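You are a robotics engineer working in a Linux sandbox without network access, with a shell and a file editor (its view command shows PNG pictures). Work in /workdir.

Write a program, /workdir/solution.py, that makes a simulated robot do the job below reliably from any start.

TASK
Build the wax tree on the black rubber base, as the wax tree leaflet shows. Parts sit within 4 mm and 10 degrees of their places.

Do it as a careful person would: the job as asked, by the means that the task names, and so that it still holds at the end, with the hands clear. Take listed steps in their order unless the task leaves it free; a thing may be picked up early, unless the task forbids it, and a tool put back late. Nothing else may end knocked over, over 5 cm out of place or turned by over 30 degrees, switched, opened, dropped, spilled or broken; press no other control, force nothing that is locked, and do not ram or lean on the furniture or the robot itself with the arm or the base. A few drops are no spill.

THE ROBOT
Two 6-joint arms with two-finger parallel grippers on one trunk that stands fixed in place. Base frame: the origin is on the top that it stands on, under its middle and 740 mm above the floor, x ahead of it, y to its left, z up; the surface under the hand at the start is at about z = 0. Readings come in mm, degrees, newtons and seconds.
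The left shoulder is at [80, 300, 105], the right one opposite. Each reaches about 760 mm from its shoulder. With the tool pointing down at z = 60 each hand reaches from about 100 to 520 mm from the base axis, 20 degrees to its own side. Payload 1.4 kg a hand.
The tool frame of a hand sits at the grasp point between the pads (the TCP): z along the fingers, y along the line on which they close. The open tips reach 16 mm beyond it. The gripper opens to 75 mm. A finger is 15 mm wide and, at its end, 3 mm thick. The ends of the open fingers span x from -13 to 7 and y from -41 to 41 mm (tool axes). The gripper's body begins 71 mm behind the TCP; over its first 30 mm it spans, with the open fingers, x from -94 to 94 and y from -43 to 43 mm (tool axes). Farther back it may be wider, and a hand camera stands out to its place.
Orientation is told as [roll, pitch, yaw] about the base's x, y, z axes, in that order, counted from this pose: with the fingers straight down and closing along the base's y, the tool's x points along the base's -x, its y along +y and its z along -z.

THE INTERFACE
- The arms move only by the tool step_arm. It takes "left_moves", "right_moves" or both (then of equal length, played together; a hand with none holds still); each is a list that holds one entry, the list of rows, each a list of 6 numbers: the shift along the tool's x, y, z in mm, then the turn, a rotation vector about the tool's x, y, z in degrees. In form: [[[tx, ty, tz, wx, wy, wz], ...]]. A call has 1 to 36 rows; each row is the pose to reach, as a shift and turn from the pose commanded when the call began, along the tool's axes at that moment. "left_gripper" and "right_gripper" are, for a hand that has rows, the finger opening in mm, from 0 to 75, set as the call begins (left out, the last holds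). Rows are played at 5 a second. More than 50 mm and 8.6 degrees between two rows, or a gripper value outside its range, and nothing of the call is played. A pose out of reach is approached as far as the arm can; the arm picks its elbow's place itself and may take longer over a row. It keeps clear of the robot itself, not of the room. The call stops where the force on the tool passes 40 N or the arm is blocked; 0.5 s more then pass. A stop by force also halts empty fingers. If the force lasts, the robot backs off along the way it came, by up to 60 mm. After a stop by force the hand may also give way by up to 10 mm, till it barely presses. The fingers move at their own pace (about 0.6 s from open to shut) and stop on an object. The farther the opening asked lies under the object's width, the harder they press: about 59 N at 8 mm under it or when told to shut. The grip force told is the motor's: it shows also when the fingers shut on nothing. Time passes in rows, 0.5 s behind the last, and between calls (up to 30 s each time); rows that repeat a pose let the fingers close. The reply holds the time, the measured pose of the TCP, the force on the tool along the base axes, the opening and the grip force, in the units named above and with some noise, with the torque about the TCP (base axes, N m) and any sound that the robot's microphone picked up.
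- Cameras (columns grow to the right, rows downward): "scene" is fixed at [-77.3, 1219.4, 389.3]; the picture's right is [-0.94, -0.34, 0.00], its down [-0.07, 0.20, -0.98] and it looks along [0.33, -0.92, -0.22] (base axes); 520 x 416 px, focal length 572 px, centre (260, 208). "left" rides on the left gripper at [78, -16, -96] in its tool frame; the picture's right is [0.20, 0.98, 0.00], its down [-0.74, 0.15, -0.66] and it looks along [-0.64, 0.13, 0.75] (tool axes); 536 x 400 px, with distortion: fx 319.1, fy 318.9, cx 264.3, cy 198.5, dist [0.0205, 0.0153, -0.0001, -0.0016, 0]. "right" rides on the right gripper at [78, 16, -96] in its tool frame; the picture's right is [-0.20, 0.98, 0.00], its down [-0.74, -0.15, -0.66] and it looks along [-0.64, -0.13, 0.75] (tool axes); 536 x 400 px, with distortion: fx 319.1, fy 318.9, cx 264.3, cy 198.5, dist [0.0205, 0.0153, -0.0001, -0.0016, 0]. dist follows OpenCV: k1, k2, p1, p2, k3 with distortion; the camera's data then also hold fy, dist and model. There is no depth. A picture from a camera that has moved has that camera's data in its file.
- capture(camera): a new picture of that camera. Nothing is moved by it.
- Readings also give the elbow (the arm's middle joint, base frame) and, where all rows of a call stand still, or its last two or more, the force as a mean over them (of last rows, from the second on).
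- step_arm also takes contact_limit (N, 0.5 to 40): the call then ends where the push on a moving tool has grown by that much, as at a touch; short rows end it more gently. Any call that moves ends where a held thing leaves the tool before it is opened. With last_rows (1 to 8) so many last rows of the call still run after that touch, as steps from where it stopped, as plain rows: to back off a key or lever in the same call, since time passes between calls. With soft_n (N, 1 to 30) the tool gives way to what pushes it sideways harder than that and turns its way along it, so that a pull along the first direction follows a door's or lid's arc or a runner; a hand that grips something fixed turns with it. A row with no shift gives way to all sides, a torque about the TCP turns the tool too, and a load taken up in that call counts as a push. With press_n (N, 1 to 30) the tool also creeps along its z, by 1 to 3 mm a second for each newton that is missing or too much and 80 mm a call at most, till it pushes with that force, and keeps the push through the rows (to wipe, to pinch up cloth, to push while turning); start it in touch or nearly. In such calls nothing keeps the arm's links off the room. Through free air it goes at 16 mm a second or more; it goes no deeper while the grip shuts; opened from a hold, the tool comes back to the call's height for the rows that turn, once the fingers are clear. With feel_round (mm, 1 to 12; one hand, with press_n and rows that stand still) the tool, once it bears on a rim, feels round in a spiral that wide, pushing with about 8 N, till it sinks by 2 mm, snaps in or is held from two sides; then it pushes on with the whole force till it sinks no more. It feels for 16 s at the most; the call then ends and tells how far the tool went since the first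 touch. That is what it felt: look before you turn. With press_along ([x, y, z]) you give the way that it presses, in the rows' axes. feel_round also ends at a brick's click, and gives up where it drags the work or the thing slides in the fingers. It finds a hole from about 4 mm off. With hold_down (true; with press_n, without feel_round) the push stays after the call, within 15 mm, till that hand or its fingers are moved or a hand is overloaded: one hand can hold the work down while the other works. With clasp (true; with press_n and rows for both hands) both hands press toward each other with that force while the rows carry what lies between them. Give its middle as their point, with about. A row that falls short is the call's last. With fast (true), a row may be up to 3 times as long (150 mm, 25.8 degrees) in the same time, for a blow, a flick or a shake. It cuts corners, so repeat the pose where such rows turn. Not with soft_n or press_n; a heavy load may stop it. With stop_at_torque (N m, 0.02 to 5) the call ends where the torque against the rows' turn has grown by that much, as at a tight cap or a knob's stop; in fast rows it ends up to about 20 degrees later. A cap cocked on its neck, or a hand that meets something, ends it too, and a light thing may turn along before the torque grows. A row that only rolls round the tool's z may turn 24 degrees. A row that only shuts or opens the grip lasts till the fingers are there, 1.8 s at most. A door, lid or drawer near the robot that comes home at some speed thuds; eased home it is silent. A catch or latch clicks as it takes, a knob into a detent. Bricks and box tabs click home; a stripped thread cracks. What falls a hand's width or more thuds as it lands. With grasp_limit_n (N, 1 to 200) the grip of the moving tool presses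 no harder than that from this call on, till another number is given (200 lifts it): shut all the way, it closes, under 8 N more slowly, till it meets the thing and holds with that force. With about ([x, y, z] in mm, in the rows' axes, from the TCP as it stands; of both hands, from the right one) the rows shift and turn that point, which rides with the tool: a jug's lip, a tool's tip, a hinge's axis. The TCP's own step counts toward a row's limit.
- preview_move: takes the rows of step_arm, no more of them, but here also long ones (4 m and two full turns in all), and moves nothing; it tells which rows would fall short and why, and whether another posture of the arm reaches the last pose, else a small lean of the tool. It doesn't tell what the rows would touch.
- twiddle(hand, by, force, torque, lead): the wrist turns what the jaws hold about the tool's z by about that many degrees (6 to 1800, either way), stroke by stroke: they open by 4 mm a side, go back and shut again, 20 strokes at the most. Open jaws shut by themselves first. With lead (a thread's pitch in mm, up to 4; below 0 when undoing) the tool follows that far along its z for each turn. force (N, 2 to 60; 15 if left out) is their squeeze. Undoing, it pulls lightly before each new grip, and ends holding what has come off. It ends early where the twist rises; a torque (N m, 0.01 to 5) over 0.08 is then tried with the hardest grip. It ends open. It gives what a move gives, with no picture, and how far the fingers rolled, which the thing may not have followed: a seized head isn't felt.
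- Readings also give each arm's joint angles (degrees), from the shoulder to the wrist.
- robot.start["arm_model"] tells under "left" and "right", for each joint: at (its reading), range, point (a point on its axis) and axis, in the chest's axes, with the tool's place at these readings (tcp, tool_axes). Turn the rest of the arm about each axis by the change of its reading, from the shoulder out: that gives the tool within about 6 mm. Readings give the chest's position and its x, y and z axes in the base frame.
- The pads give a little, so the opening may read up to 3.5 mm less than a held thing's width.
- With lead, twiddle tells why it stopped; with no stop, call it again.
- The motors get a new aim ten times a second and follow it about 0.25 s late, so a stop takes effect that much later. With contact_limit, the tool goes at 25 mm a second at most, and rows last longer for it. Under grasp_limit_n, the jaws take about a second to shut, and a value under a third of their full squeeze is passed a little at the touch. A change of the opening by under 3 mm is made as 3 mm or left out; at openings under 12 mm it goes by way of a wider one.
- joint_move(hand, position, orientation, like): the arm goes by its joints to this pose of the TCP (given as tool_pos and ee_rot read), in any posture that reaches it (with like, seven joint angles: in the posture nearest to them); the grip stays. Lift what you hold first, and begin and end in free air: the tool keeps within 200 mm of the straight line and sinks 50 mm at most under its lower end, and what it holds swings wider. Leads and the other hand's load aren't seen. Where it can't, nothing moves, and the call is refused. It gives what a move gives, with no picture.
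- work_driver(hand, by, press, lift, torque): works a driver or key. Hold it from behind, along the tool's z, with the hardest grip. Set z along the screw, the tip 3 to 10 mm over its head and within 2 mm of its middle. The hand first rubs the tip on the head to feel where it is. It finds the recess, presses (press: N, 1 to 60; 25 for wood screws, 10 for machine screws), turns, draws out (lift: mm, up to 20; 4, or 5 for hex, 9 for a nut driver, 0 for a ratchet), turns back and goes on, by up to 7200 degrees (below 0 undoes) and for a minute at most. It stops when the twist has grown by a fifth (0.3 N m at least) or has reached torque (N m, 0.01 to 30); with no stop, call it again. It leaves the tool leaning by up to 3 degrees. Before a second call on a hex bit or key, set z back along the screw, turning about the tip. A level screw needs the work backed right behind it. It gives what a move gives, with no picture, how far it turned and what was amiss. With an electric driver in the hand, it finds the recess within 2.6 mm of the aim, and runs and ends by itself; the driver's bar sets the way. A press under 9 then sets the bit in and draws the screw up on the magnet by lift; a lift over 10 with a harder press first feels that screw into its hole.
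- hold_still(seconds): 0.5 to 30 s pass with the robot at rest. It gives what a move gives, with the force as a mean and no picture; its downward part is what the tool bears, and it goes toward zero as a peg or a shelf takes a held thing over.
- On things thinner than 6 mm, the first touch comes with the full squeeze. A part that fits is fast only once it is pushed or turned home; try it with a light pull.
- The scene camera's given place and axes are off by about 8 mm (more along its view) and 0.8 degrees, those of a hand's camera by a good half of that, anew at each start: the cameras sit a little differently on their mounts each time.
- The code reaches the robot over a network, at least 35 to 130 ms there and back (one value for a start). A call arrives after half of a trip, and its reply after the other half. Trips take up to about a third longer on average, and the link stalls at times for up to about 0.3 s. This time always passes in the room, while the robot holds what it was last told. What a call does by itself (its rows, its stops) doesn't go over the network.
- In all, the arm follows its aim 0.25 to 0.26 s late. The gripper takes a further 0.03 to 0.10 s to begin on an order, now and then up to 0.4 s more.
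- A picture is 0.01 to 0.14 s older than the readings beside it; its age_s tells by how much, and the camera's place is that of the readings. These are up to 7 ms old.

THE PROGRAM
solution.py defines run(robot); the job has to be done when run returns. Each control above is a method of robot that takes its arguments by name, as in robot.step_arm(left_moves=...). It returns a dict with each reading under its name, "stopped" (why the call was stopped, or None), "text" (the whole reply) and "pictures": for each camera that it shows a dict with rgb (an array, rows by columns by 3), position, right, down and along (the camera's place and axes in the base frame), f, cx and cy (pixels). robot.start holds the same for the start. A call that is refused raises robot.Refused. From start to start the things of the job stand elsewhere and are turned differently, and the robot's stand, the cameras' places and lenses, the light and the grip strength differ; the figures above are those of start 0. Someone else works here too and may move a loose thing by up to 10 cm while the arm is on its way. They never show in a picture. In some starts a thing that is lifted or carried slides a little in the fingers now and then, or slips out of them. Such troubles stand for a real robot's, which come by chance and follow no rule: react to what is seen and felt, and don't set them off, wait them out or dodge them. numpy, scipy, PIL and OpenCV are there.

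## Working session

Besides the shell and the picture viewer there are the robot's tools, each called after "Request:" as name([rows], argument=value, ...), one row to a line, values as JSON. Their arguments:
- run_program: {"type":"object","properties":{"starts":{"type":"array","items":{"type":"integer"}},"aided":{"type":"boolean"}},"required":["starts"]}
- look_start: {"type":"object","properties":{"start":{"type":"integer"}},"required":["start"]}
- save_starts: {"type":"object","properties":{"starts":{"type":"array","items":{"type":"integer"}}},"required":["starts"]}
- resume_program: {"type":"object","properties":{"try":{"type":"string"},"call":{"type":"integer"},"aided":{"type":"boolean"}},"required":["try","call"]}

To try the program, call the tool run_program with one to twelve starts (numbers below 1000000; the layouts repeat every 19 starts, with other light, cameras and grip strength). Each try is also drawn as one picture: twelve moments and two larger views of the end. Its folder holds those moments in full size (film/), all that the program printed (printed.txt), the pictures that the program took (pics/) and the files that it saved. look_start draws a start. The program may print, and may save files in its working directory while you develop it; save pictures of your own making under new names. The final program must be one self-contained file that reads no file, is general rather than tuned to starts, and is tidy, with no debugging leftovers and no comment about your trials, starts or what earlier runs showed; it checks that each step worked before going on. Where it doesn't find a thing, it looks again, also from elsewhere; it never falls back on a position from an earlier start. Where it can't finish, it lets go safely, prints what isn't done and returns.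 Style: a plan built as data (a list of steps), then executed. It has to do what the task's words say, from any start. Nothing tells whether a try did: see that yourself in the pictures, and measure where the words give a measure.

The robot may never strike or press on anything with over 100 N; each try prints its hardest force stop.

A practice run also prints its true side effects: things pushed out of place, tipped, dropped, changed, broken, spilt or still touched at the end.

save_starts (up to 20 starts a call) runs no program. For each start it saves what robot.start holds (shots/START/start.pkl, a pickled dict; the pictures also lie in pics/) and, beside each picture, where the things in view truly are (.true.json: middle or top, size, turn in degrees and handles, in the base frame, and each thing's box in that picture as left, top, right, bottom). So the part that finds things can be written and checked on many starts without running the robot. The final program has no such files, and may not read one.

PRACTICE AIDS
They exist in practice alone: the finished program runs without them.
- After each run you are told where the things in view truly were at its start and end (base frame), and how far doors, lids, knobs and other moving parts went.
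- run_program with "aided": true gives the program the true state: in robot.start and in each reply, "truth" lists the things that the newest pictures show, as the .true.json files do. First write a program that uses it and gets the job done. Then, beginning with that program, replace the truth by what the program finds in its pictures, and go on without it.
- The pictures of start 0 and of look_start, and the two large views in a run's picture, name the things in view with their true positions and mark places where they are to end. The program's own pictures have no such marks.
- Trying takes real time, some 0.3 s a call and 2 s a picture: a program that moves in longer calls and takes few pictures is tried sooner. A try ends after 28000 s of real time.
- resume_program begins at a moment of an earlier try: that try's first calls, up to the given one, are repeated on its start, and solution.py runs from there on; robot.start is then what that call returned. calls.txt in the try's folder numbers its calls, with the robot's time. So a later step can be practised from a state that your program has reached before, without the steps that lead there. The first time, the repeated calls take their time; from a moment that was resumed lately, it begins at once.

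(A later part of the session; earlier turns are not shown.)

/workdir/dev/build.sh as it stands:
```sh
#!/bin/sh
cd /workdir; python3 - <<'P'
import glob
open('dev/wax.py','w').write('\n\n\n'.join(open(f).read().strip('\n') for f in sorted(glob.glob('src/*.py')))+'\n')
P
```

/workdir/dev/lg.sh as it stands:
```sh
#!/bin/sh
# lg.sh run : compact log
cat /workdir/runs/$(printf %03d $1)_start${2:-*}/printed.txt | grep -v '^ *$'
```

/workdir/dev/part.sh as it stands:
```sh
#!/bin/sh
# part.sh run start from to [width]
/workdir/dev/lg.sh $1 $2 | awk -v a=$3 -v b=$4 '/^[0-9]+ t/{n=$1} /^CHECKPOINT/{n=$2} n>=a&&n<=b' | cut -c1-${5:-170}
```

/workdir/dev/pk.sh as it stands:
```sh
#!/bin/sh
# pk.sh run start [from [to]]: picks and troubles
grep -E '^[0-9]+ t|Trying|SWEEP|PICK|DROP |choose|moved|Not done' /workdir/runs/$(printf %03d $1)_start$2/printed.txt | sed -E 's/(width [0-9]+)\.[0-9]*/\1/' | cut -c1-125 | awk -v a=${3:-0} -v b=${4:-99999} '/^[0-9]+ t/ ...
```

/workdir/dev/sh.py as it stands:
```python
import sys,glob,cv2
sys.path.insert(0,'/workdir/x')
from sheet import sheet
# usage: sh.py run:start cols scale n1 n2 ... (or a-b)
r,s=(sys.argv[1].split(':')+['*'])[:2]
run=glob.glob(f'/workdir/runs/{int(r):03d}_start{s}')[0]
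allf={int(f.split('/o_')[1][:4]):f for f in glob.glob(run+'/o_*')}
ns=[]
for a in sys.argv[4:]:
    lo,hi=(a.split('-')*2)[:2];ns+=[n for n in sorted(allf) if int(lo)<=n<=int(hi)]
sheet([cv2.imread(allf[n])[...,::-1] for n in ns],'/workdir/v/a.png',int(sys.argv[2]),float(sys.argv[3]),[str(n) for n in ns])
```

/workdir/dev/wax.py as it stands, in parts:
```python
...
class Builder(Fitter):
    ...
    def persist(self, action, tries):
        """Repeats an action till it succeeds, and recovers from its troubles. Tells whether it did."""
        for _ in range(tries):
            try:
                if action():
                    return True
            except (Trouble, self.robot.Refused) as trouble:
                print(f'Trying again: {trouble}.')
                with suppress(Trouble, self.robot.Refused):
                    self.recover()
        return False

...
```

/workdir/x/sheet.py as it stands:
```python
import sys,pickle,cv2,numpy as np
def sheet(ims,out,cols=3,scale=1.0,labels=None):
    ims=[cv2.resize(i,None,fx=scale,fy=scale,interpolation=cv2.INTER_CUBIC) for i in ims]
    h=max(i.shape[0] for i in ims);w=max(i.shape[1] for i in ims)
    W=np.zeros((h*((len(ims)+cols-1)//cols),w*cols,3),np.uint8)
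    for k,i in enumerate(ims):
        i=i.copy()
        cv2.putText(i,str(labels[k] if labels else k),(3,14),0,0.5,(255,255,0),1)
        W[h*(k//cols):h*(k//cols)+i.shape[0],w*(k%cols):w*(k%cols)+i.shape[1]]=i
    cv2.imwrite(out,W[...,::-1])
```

```bash
cd /workdir/dev; for s in 158 159 160 161 162 163 164 165 166 167 168 169; do echo "== $s"; sh pk.sh 76 $s | awk '{l=$0} /^PICK/{m=match($0,/ l[0-9.]+ /);a=substr($0,m+2,RLENGTH-3)+0; if(a>30){print;p=""} else p=$0; next} /on purpose/{next} {if(p!="" && !/DROP/)print p; p=""; print}' | sed -E 's/ e[0-9]+ m[0-9]\)//; s/Trying again: //' | cut -c1-100; done
```

```text
== 158
291    !! DROP 291 ring edge [127.3  -87.27   6.18] 
PICK 297 left ring(128.1,-87.2,7.4 y-175 l81.4 width 6 tilt 55 17 13.5
PICK 393 left ring(244.6,42.9,5.1 y99 l0.2 width 6 tilt 45 7 0.1
409 the ring sits badly in the hand. 
713    !! DROP 713 crescent edge [ 146.84 -207.24    6.06] 
PICK 723 right crescent(147.4,-208.8,1.6 y-92 l66.2 width 12 tilt 42 78 relay
735 the crescent sits badly in the hand. 
764 the right arm does not reach that far. 
PICK 889 left drop(308.4,375.4,5.1 y87 l0.4 width 6 tilt 10 14 0.3
900 stopped in row 9 (left hand): the held thing left the tool; the commanded pose is now the measur
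PICK 910 left drop(354.3,372.2,5.0 y86 l0.3 width 6 tilt 10 13 0.1
922 stopped in row 8 (left hand): the held thing left the tool; the commanded pose is now the measur
1189    !! DROP 1189 drop edge [397.02 496.26   2.17] 
PICK 1195 left drop(397.0,496.6,2.0 y-57 l78.0 width 6 tilt 40 33 4.8
1263    !! DROP 1263 star [318.16 460.22  53.59] 
PICK 1271 left star(329.3,469.2,12.9 y172 l100.9 width 30 tilt 75 49 0.0
== 159
261    !! DROP 261 ring edge [ 210.51 -215.23    6.98] 
PICK 267 right ring(210.9,-214.8,11.2 y16 l92.7 width 6 tilt 57 26 7.3
PICK 353 right ring(330.9,-107.1,5.0 y106 l0.2 width 6 tilt 45 10 0.1
364 stopped in row 8 (right hand): the held thing left the tool; the commanded pose is now the measu
PICK 663 right crescent(228.9,-84.1,4.9 y106 l0.2 width 6 tilt 45 12 0.1
680 stopped in row 4 (right hand): the arm was blocked; the commanded pose is now the measured one. 
PICK 926 left drop(360.4,199.6,5.0 y79 l0.3 width 6 tilt 45 10 0.0
939 the drop sits badly in the hand. 
985    !! DROP 986 star [337.97 292.23  54.67] 
== 160
PICK 235 left ring(128.0,61.7,5.0 y81 l0.2 width 6 tilt 45 7 0.1
252 the ring sits badly in the hand. 
390    !! DROP 390 ring edge [258.74 502.45   6.77] 
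PICK 396 left ring(258.6,503.4,10.9 y-176 l91.7 width 6 tilt 92 53 relay
PICK 422 left ring(254.8,494.2,2.4 y-125 l85.8 width 22 tilt 55 43 6.7
484    !! DROP 487 wheel [349.28 565.42  53.42] 
769    !! DROP 769 crescent edge [141.94 -68.44   6.82] 
PICK 775 left crescent(141.0,-68.6,2.3 y-176 l67.5 width 6 tilt 38 15 9.1
PICK 1093 left drop(297.5,415.1,4.9 y93 l0.4 width 6 tilt -45 11 0.0
1113 the drop sticks in its hole. 
== 161
38    !! SWEEP 38 button(250.6,245.7,9.7 y76 l90.3 (-33, 'left', array([267., 256.,  17.]), array([2
PICK 53 left button(263.4,193.0,10.4 y29 l91.9 width 21 tilt 92 248 relay
PICK 74 left button(283.5,159.3,9.5 y179 l93.1 width 18 tilt -93 347 relay
PICK 95 left button(187.6,83.6,10.1 y-90 l89.9 width 18 tilt -90 142 relay
PICK 118 left button(370.5,478.9,9.3 y-150 l89.5 width 19 tilt 51 39 0.1
182    !! DROP 186 wheel [284.86 468.84  58.62] 
353    !! DROP 353 ring edge [303.51  -9.65   7.31] 
PICK 359 left ring(303.8,-10.2,11.6 y-69 l92.3 width 6 tilt 92 61 relay
PICK 390 left ring(322.3,486.3,2.8 y-151 l87.0 width 22 tilt 56 47 7.6
PICK 486 left ring(270.0,60.3,4.9 y90 l0.2 width 6 tilt 45 7 0.0
502 the ring sits badly in the hand. 
781    !! DROP 781 crescent edge [149.33 119.74   5.27] 
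PICK 789 left crescent(148.7,119.4,1.1 y149 l65.5 width 6 tilt 39 11 9.6
PICK 1083 left drop(383.8,405.2,5.0 y97 l0.2 width 6 tilt -45 11 0.0
1099 the drop sticks in its hole. 
PICK 1108 left drop(386.7,403.8,5.0 y97 l1.2 width 6 tilt 15 14 0.0
1113 the drop is not in sight. 
PICK 1132 left drop(392.7,407.4,16.2 y-83 l84.4 width 18 tilt -84 77 relay
PICK 1163 left drop(149.2,145.0,1.0 y67 l84.1 width 17 tilt 84 112 relay
PICK 1190 right drop(111.8,-74.5,1.1 y95 l86.6 width 17 tilt 64 59 7.8
1209 the fingers did not close on the drop. 
PICK 1280 right drop(107.7,-63.0,0.9 y86 l85.7 width 18 tilt 86 161 relay
PICK 1311 right drop(161.5,-93.6,1.4 y85 l88.8 width 17 tilt 89 198 relay
1327 the fingers did not close on the drop. 
PICK 1335 right drop(159.7,-107.1,2.5 y97 l90.0 width 17 tilt 66 78 6.9
== 162
270    !! DROP 270 ring edge [ 158.93 -217.55    7.39] 
PICK 276 right ring(158.9,-217.0,10.0 y83 l91.3 width 6 tilt 58 23 9.6
410    !! DROP 410 ring edge [ 155.99 -215.5     7.2 ] 
PICK 452 right ring(156.1,-215.1,10.0 y-60 l89.1 width 23 tilt -104 108 relay
PICK 483 right ring(175.7,-97.5,9.9 y94 l90.7 width 6 tilt -91 100 relay
PICK 559 right ring(145.3,-179.1,2.3 y54 l86.2 width 22 tilt 55 50 9.7
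856    !! DROP 856 crescent edge [156.12 -82.     6.69] 
PICK 862 right crescent(155.4,-81.4,1.4 y117 l67.8 width 6 tilt 38 16 10.4
924    !! DROP 926 wheel [246.31 319.46  67.62] 
1217    !! DROP 1217 drop edge [210.3  247.38   3.09] 
PICK 1224 left drop(210.4,246.9,-1.5 y-117 l75.3 width 6 tilt 42 27 7.7
== 163
293    !! DROP 293 ring edge [ 150.92 -398.09    7.17] 
PICK 299 right ring(151.5,-398.2,9.5 y-20 l90.2 width 6 tilt 57 21 5.6
PICK 390 right ring(371.9,-233.4,5.0 y113 l0.2 width 6 tilt 45 9 0.0
405 the ring sits badly in the hand. 
716    !! DROP 716 crescent edge [211.65 201.26   6.35] 
PICK 773 left crescent(211.9,201.6,1.1 y-121 l66.1 width 6 tilt 39 12 7.5
PICK 1043 left drop(297.7,101.6,5.0 y90 l0.3 width 6 tilt 45 12 0.0
1058 the drop sits badly in the hand. 
1100    !! DROP 1100 star [430.16 -56.62  51.56] 
== 164
114    !! DROP 115 wheel [334.96 275.29  56.23] 
PICK 274 right ring(263.4,-267.2,5.1 y115 l0.3 width 6 tilt 45 10 0.2
290 the right arm has no free way. 
PICK 360 right ring(347.3,-229.2,5.0 y114 l0.3 width 6 tilt 45 9 0.0
375 the ring sits badly in the hand. 
647    !! DROP 647 crescent edge [319.51 245.27   6.3 ] 
PICK 659 left crescent(319.8,245.4,1.4 y-91 l66.9 width 6 tilt 39 13 8.5
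PICK 952 left drop(280.7,139.5,5.0 y93 l0.2 width 6 tilt 45 13 0.0
967 the drop sits badly in the hand. 
== 165
92    !! DROP 93 wheel [382.43 254.97  61.12] 
PICK 223 left ring(132.8,-162.7,4.9 y93 l0.0 width 6 tilt 45 12 0.1
242 the ring sits badly in the hand. 
PICK 346 left ring(317.4,-153.1,4.9 y93 l0.2 width 6 tilt 45 11 0.0
362 the ring sits badly in the hand. 
635    !! DROP 635 crescent edge [327.96 286.8    5.97] 
PICK 642 left crescent(327.8,286.2,1.7 y-61 l67.0 width 6 tilt 40 11 9.4
PICK 923 left drop(394.1,197.9,5.0 y93 l0.2 width 6 tilt 45 10 0.0
937 the drop sits badly in the hand. 
== 166
PICK 196 right ring(357.3,-110.8,5.0 y95 l0.2 width 6 tilt 35 15 0.1
208 stopped in row 7 (right hand): the held thing left the tool; the commanded pose is now the measu
PICK 262 left ring(220.0,-123.1,4.9 y95 l0.2 width 6 tilt 45 14 0.1
282 the ring sits badly in the hand. 
399    !! DROP 399 ring edge [ 198.56 -510.76    6.68] 
405    !! SWEEP 405 ring(198.8,-510.6,8.2 y-134 l92.1 (-34, 'right', array([ 181., -528.,   17.]), a
PICK 462 right ring(187.9,-483.6,2.2 y-102 l85.5 width 22 tilt 53 48 7.7
770    !! DROP 770 crescent edge [ 111.16 -149.83    6.34] 
PICK 827 right crescent(111.5,-149.9,3.0 y-119 l67.2 width 6 tilt 36 20 9.6
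840 stopped in row 7 (right hand): the held thing left the tool; the commanded pose is now the measu
PICK 854 right crescent(102.9,-141.6,-2.8 y163 l77.0 width 30 tilt 74 73 relay
871 stopped in row 2 (right hand): the force on the tool passed its limit at 40 N (the readings are 
PICK 906 right crescent(88.7,-135.4,2.4 y130 l90.3 width 23 tilt 64 58 9.3
PICK 1184 left drop(397.6,197.6,5.0 y89 l0.3 width 6 tilt 45 12 0.0
1200 the drop sits badly in the hand. 
1247    !! DROP 1247 star [ 190.04 -225.88   46.79] 
PICK 1259 right star(190.9,-240.7,11.9 y26 l101.4 width 31 tilt -101 66 relay
PICK 1283 right star(135.3,-521.2,11.1 y-95 l101.5 width 30 tilt 76 56 0.0
1296 stopped in row 18 (right hand): the held thing left the tool; the commanded pose is now the mea
PICK 1322 right star(152.7,-368.5,10.9 y124 l100.9 width 30 tilt 67 64 0.1
1340 the fingers did not close on the star. 
PICK 1347 right star(152.2,-368.7,11.3 y123 l100.2 width 43 tilt -114 89 relay
PICK 1373 right star(109.7,-496.1,12.0 y4 l99.7 width 30 tilt 74 55 0.0
1381 the fingers did not close on the star. 
PICK 1390 right star(88.1,-483.6,12.5 y-165 l100.1 width 33 tilt -100 64 relay
1400 the fingers did not close on the star. 
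PICK 1407 right star(92.4,-479.4,12.1 y-158 l100.8 width 41 tilt -101 68 relay
PICK 1432 right star(106.4,-501.9,12.5 y-38 l100.9 width 30 tilt 75 55 0.0
1441 the fingers did not close on the star. 
PICK 1450 right star(96.2,-485.9,12.0 y19 l100.9 width 30 tilt 75 55 0.0
== 167
PICK 220 left ring(313.8,-250.3,5.2 y101 l0.3 width 6 tilt 45 9 0.1
235 the ring sits badly in the hand. 
PICK 326 right ring(358.7,-241.3,5.0 y101 l0.6 width 6 tilt -45 9 0.0
392 the right hand does not come to rest at its goal. 
717    !! DROP 717 crescent edge [284.76 276.87   6.37] 
PICK 767 left crescent(284.1,276.9,0.2 y-120 l68.0 width 6 tilt 38 16 13.8
832    !! DROP 834 wheel [193.15 217.58  66.5 ] 
PICK 1062 left drop(212.8,71.6,5.0 y94 l0.3 width 6 tilt 45 12 0.0
1075 the drop sits badly in the hand. 
PICK 1094 left drop(276.0,288.6,2.2 y112 l92.9 width 17 tilt 68 51 6.4
PICK 1132 right star(247.7,-101.5,12.5 y-3 l104.1 width 30 tilt 76 52 0.1
== 168
79    !! DROP 79 button [430.89 227.85  52.52] 
PICK 317 right ring(296.1,-86.5,7.2 y-23 l82.6 width 6 tilt -112 
324 the ring is not where it should be. 
PICK 329 right ring(296.8,-87.5,6.3 y-12 l85.7 width 6 tilt 56 58 15.3
PICK 449 left ring(255.8,14.4,4.9 y89 l0.5 width 6 tilt 45 8 0.1
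465 the ring sits badly in the hand. 
781    !! DROP 781 crescent edge [ 161.87 -132.8     5.8 ] 
PICK 787 left crescent(162.6,-132.6,0.8 y-148 l66.7 width 6 tilt 40 15 11.0
1131    !! DROP 1131 drop edge [216.45 380.78   2.75] 
PICK 1139 left drop(218.6,383.0,-3.8 y-83 l75.9 width 6 tilt 41 39 5.6
== 169
53    !! DROP 54 button [176.62 -54.25  58.03] 
PICK 245 right ring(406.1,-272.6,4.9 y88 l0.2 width 6 tilt 45 9 0.1
258 the right arm has no free way. 
PICK 357 right ring(308.2,-150.8,6.7 y140 l85.7 width 6 tilt -110 
388    !! DROP 388 ring head [ 292.33 -139.79   35.27] 
PICK 394 right ring(313.2,-150.3,10.7 y-88 l89.2 width 6 tilt 89 55 relay
PICK 419 right ring(284.8,-155.0,3.1 y-156 l87.3 width 22 tilt 56 46 16.4
706    !! DROP 706 crescent edge [ 173.4  -133.78    6.81] 
PICK 713 right crescent(173.5,-134.1,2.3 y122 l66.9 width 6 tilt 38 14 13.0
PICK 983 right drop(163.1,73.3,5.0 y106 l0.2 width 6 tilt 45 12 0.0
997 the drop sits badly in the hand. 
```

```bash
cd /workdir/dev; sh part.sh 76 166 1322 1460 | grep -E 'PICK|grip|Trying'; python sh.py 76:166 6 0.55 1324 1330-1344 1377-1385 1436-1445
```

```text
PICK 1322 right star(152.7,-368.5,10.9 y124 l100.9 e2 m0) width 30 tilt 67
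      grip (0,) 0.0 9.6
      grip (42,) 41.9 0.0
Trying again: the fingers did not close on the star.
PICK 1347 right star(152.2,-368.7,11.3 y123 l100.2 e3 m0) width 43.05172450638297 tilt -114
      grip (0,) 41.9 26.2
      grip (np.float64(45.199999999999996),) 44.8 0.1
      grip (np.float64(53.9),) 53.8 0.1
PICK 1373 right star(109.7,-496.1,12.0 y4 l99.7 e3 m0) width 30 tilt 74
      grip (0,) 0.6 0.1
      grip (42,) 42.4 0.0
Trying again: the fingers did not close on the star.
PICK 1390 right star(88.1,-483.6,12.5 y-165 l100.1 e2 m0) width 33.68996360147247 tilt -100
      grip (0,) 40.7 27.7
      grip (np.float64(45.68996360147247),) 45.8 0.1
Trying again: the fingers did not close on the star.
PICK 1407 right star(92.4,-479.4,12.1 y-158 l100.8 e2 m0) width 41.89554159695905 tilt -101
      grip (0,) 42.3 28.6
      grip (np.float64(45.599999999999994),) 45.4 0.0
      grip (np.float64(54.3),) 54.3 0.0
PICK 1432 right star(106.4,-501.9,12.5 y-38 l100.9 e5 m0) width 30 tilt 75
      grip (0,) 0.0 0.3
      grip (42,) 41.6 0.0
Trying again: the fingers did not close on the star.
PICK 1450 right star(96.2,-485.9,12.0 y19 l100.9 e2 m0) width 30 tilt 75
      grip (0,) 30.9 28.7
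```

View /workdir/v/a.png

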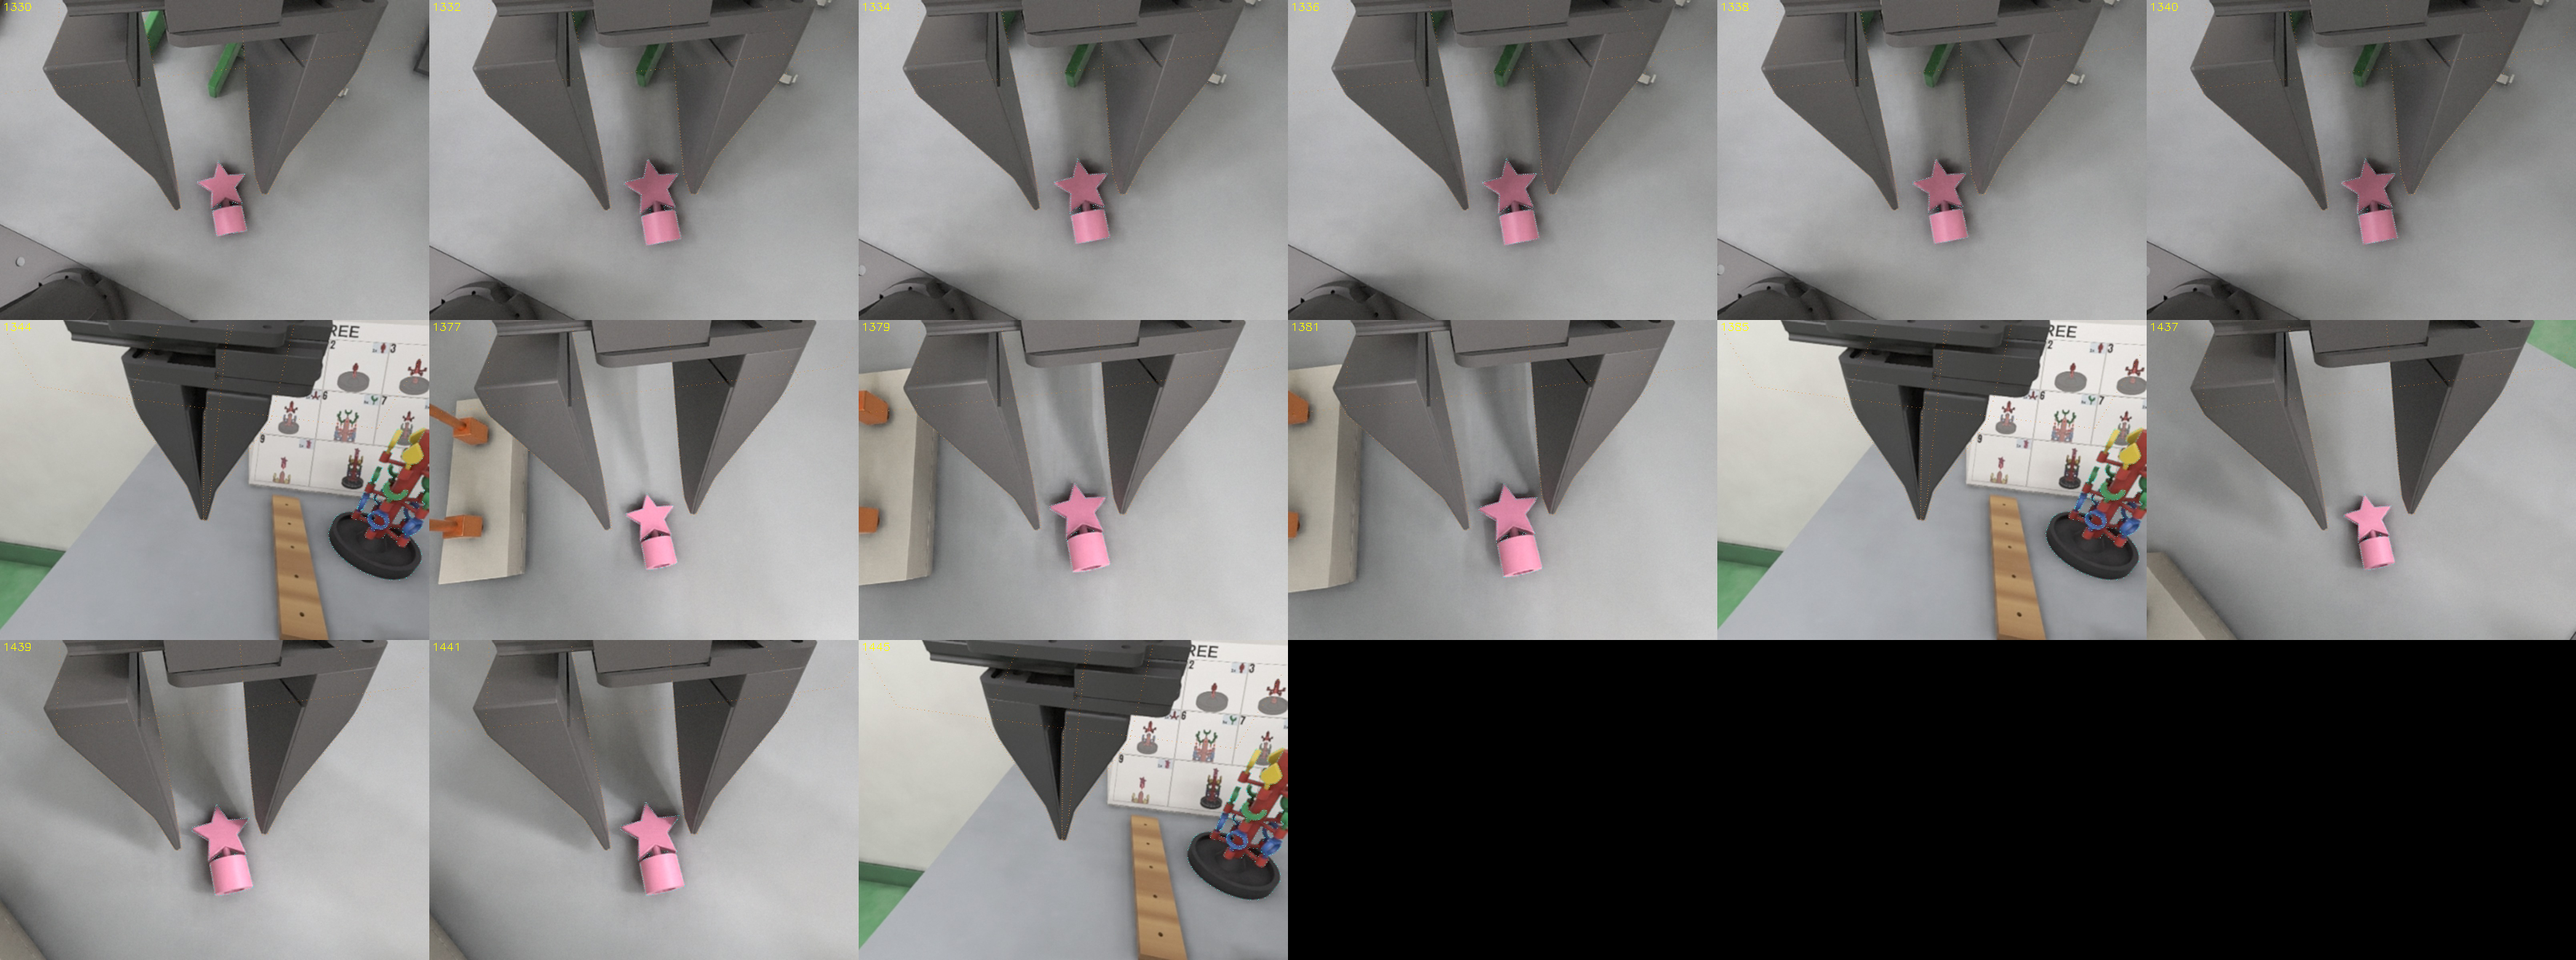

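```bash
cd /workdir && ls && sh dev/build.sh && wc dev/wax.py && diff <(cat final_candidate_3.py) dev/wax.py
```

```text
dev
final_candidate_1.py
final_candidate_2.py
final_candidate_3.py
pics
runs
shots
solution.py
src
src_020
src_021
src_025
src_030
src_041
src_044
src_048
src_071
start0
v
x
  2206  14298 115636 dev/wax.py
97a98,102
> def heel(T):
>     """Angle by which a pose's y rises above the level."""
>     return np.arcsin(np.clip(T[2, 1], -1, 1)) / RAD
> 
> 
1554a1560
>     TOPPLE = 35  # a pattern that heels by this angle falls on its face
1571c1577
<             costs[can] = np.where((clear > 1) & (body > 2), cost, np.inf)
---
>             costs[can] = np.where((clear > 1) & (body > 13), cost, np.inf)
1633c1639,1640
<         """Seats on free spots of the table that have a thing as in a pose, but at all headings."""
---
>         """Seats on free spots of the table that have a thing as in a pose, but at all headings.
>         A pattern is best taken up from its face, so one whose faces are upright is heeled over till it topples."""
1634a1642,1643
>         if thing.kind.foot and abs(heel(pose)) < self.TOPPLE:
>             pose = turn((self.TOPPLE - heel(pose)) * unit(np.cross(pose[:3, 1], Z))) @ pose
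1647,1648c1656
<         """The transfer to the place on the table from which a thing is best brought to one of its seats.
<         A pattern whose faces are upright is laid on its edge; any other ends up on its face."""
---
>         """The transfer to the place on the table from which a thing is best brought to one of its seats."""
1650d1657
<         edgewise = kind.foot and abs(place[2, 1]) < 0.25
1653c1660
<             if kind.foot and not edgewise:
---
>             if kind.foot:
1657,1658c1664
<         rests = self.rests(thing, tipped(*ON_EDGE) if edgewise else place)
<         firsts = self.transfers(thing, place, rests, fallen(place) and self.grabs(kind, place))
---
>         firsts = self.transfers(thing, place, self.rests(thing, place), fallen(place) and self.grabs(kind, place))
1864,1865c1870,1873
<         """Lays the held thing down on the table."""
<         self.travel(arm, raised(arm.solve(seat.pose @ inv(arm.held.pose)), 45))
---
>         """Lays the held thing down on the table, and draws the fingers out lengthwise, in case it leans on one.
>         A pattern that has toppled has to be found anew."""
>         thing = arm.held
>         self.travel(arm, raised(arm.solve(seat.pose @ inv(thing.pose)), 45))
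1867,1868c1875,1876
<         arm.glide(raised(arm.solve(seat.pose @ inv(arm.held.pose)), 2), pace=0.4, straight=True)
<         arm.held.tries.clear()
---
>         arm.glide(raised(arm.solve(seat.pose @ inv(thing.pose)), 2), pace=0.4, straight=True)
>         thing.tries.clear()
1870c1878,1881
<         arm.lift(55)
---
>         if thing.kind.foot and abs(heel(seat.pose)) < 2 * self.TOPPLE:
>             self.forget(thing)
>         arm.glide(raised(arm.solve(arm.tool.place() @ shift(-25 * Z)), 1), pace=0.4, straight=True)
>         arm.lift(35)
```

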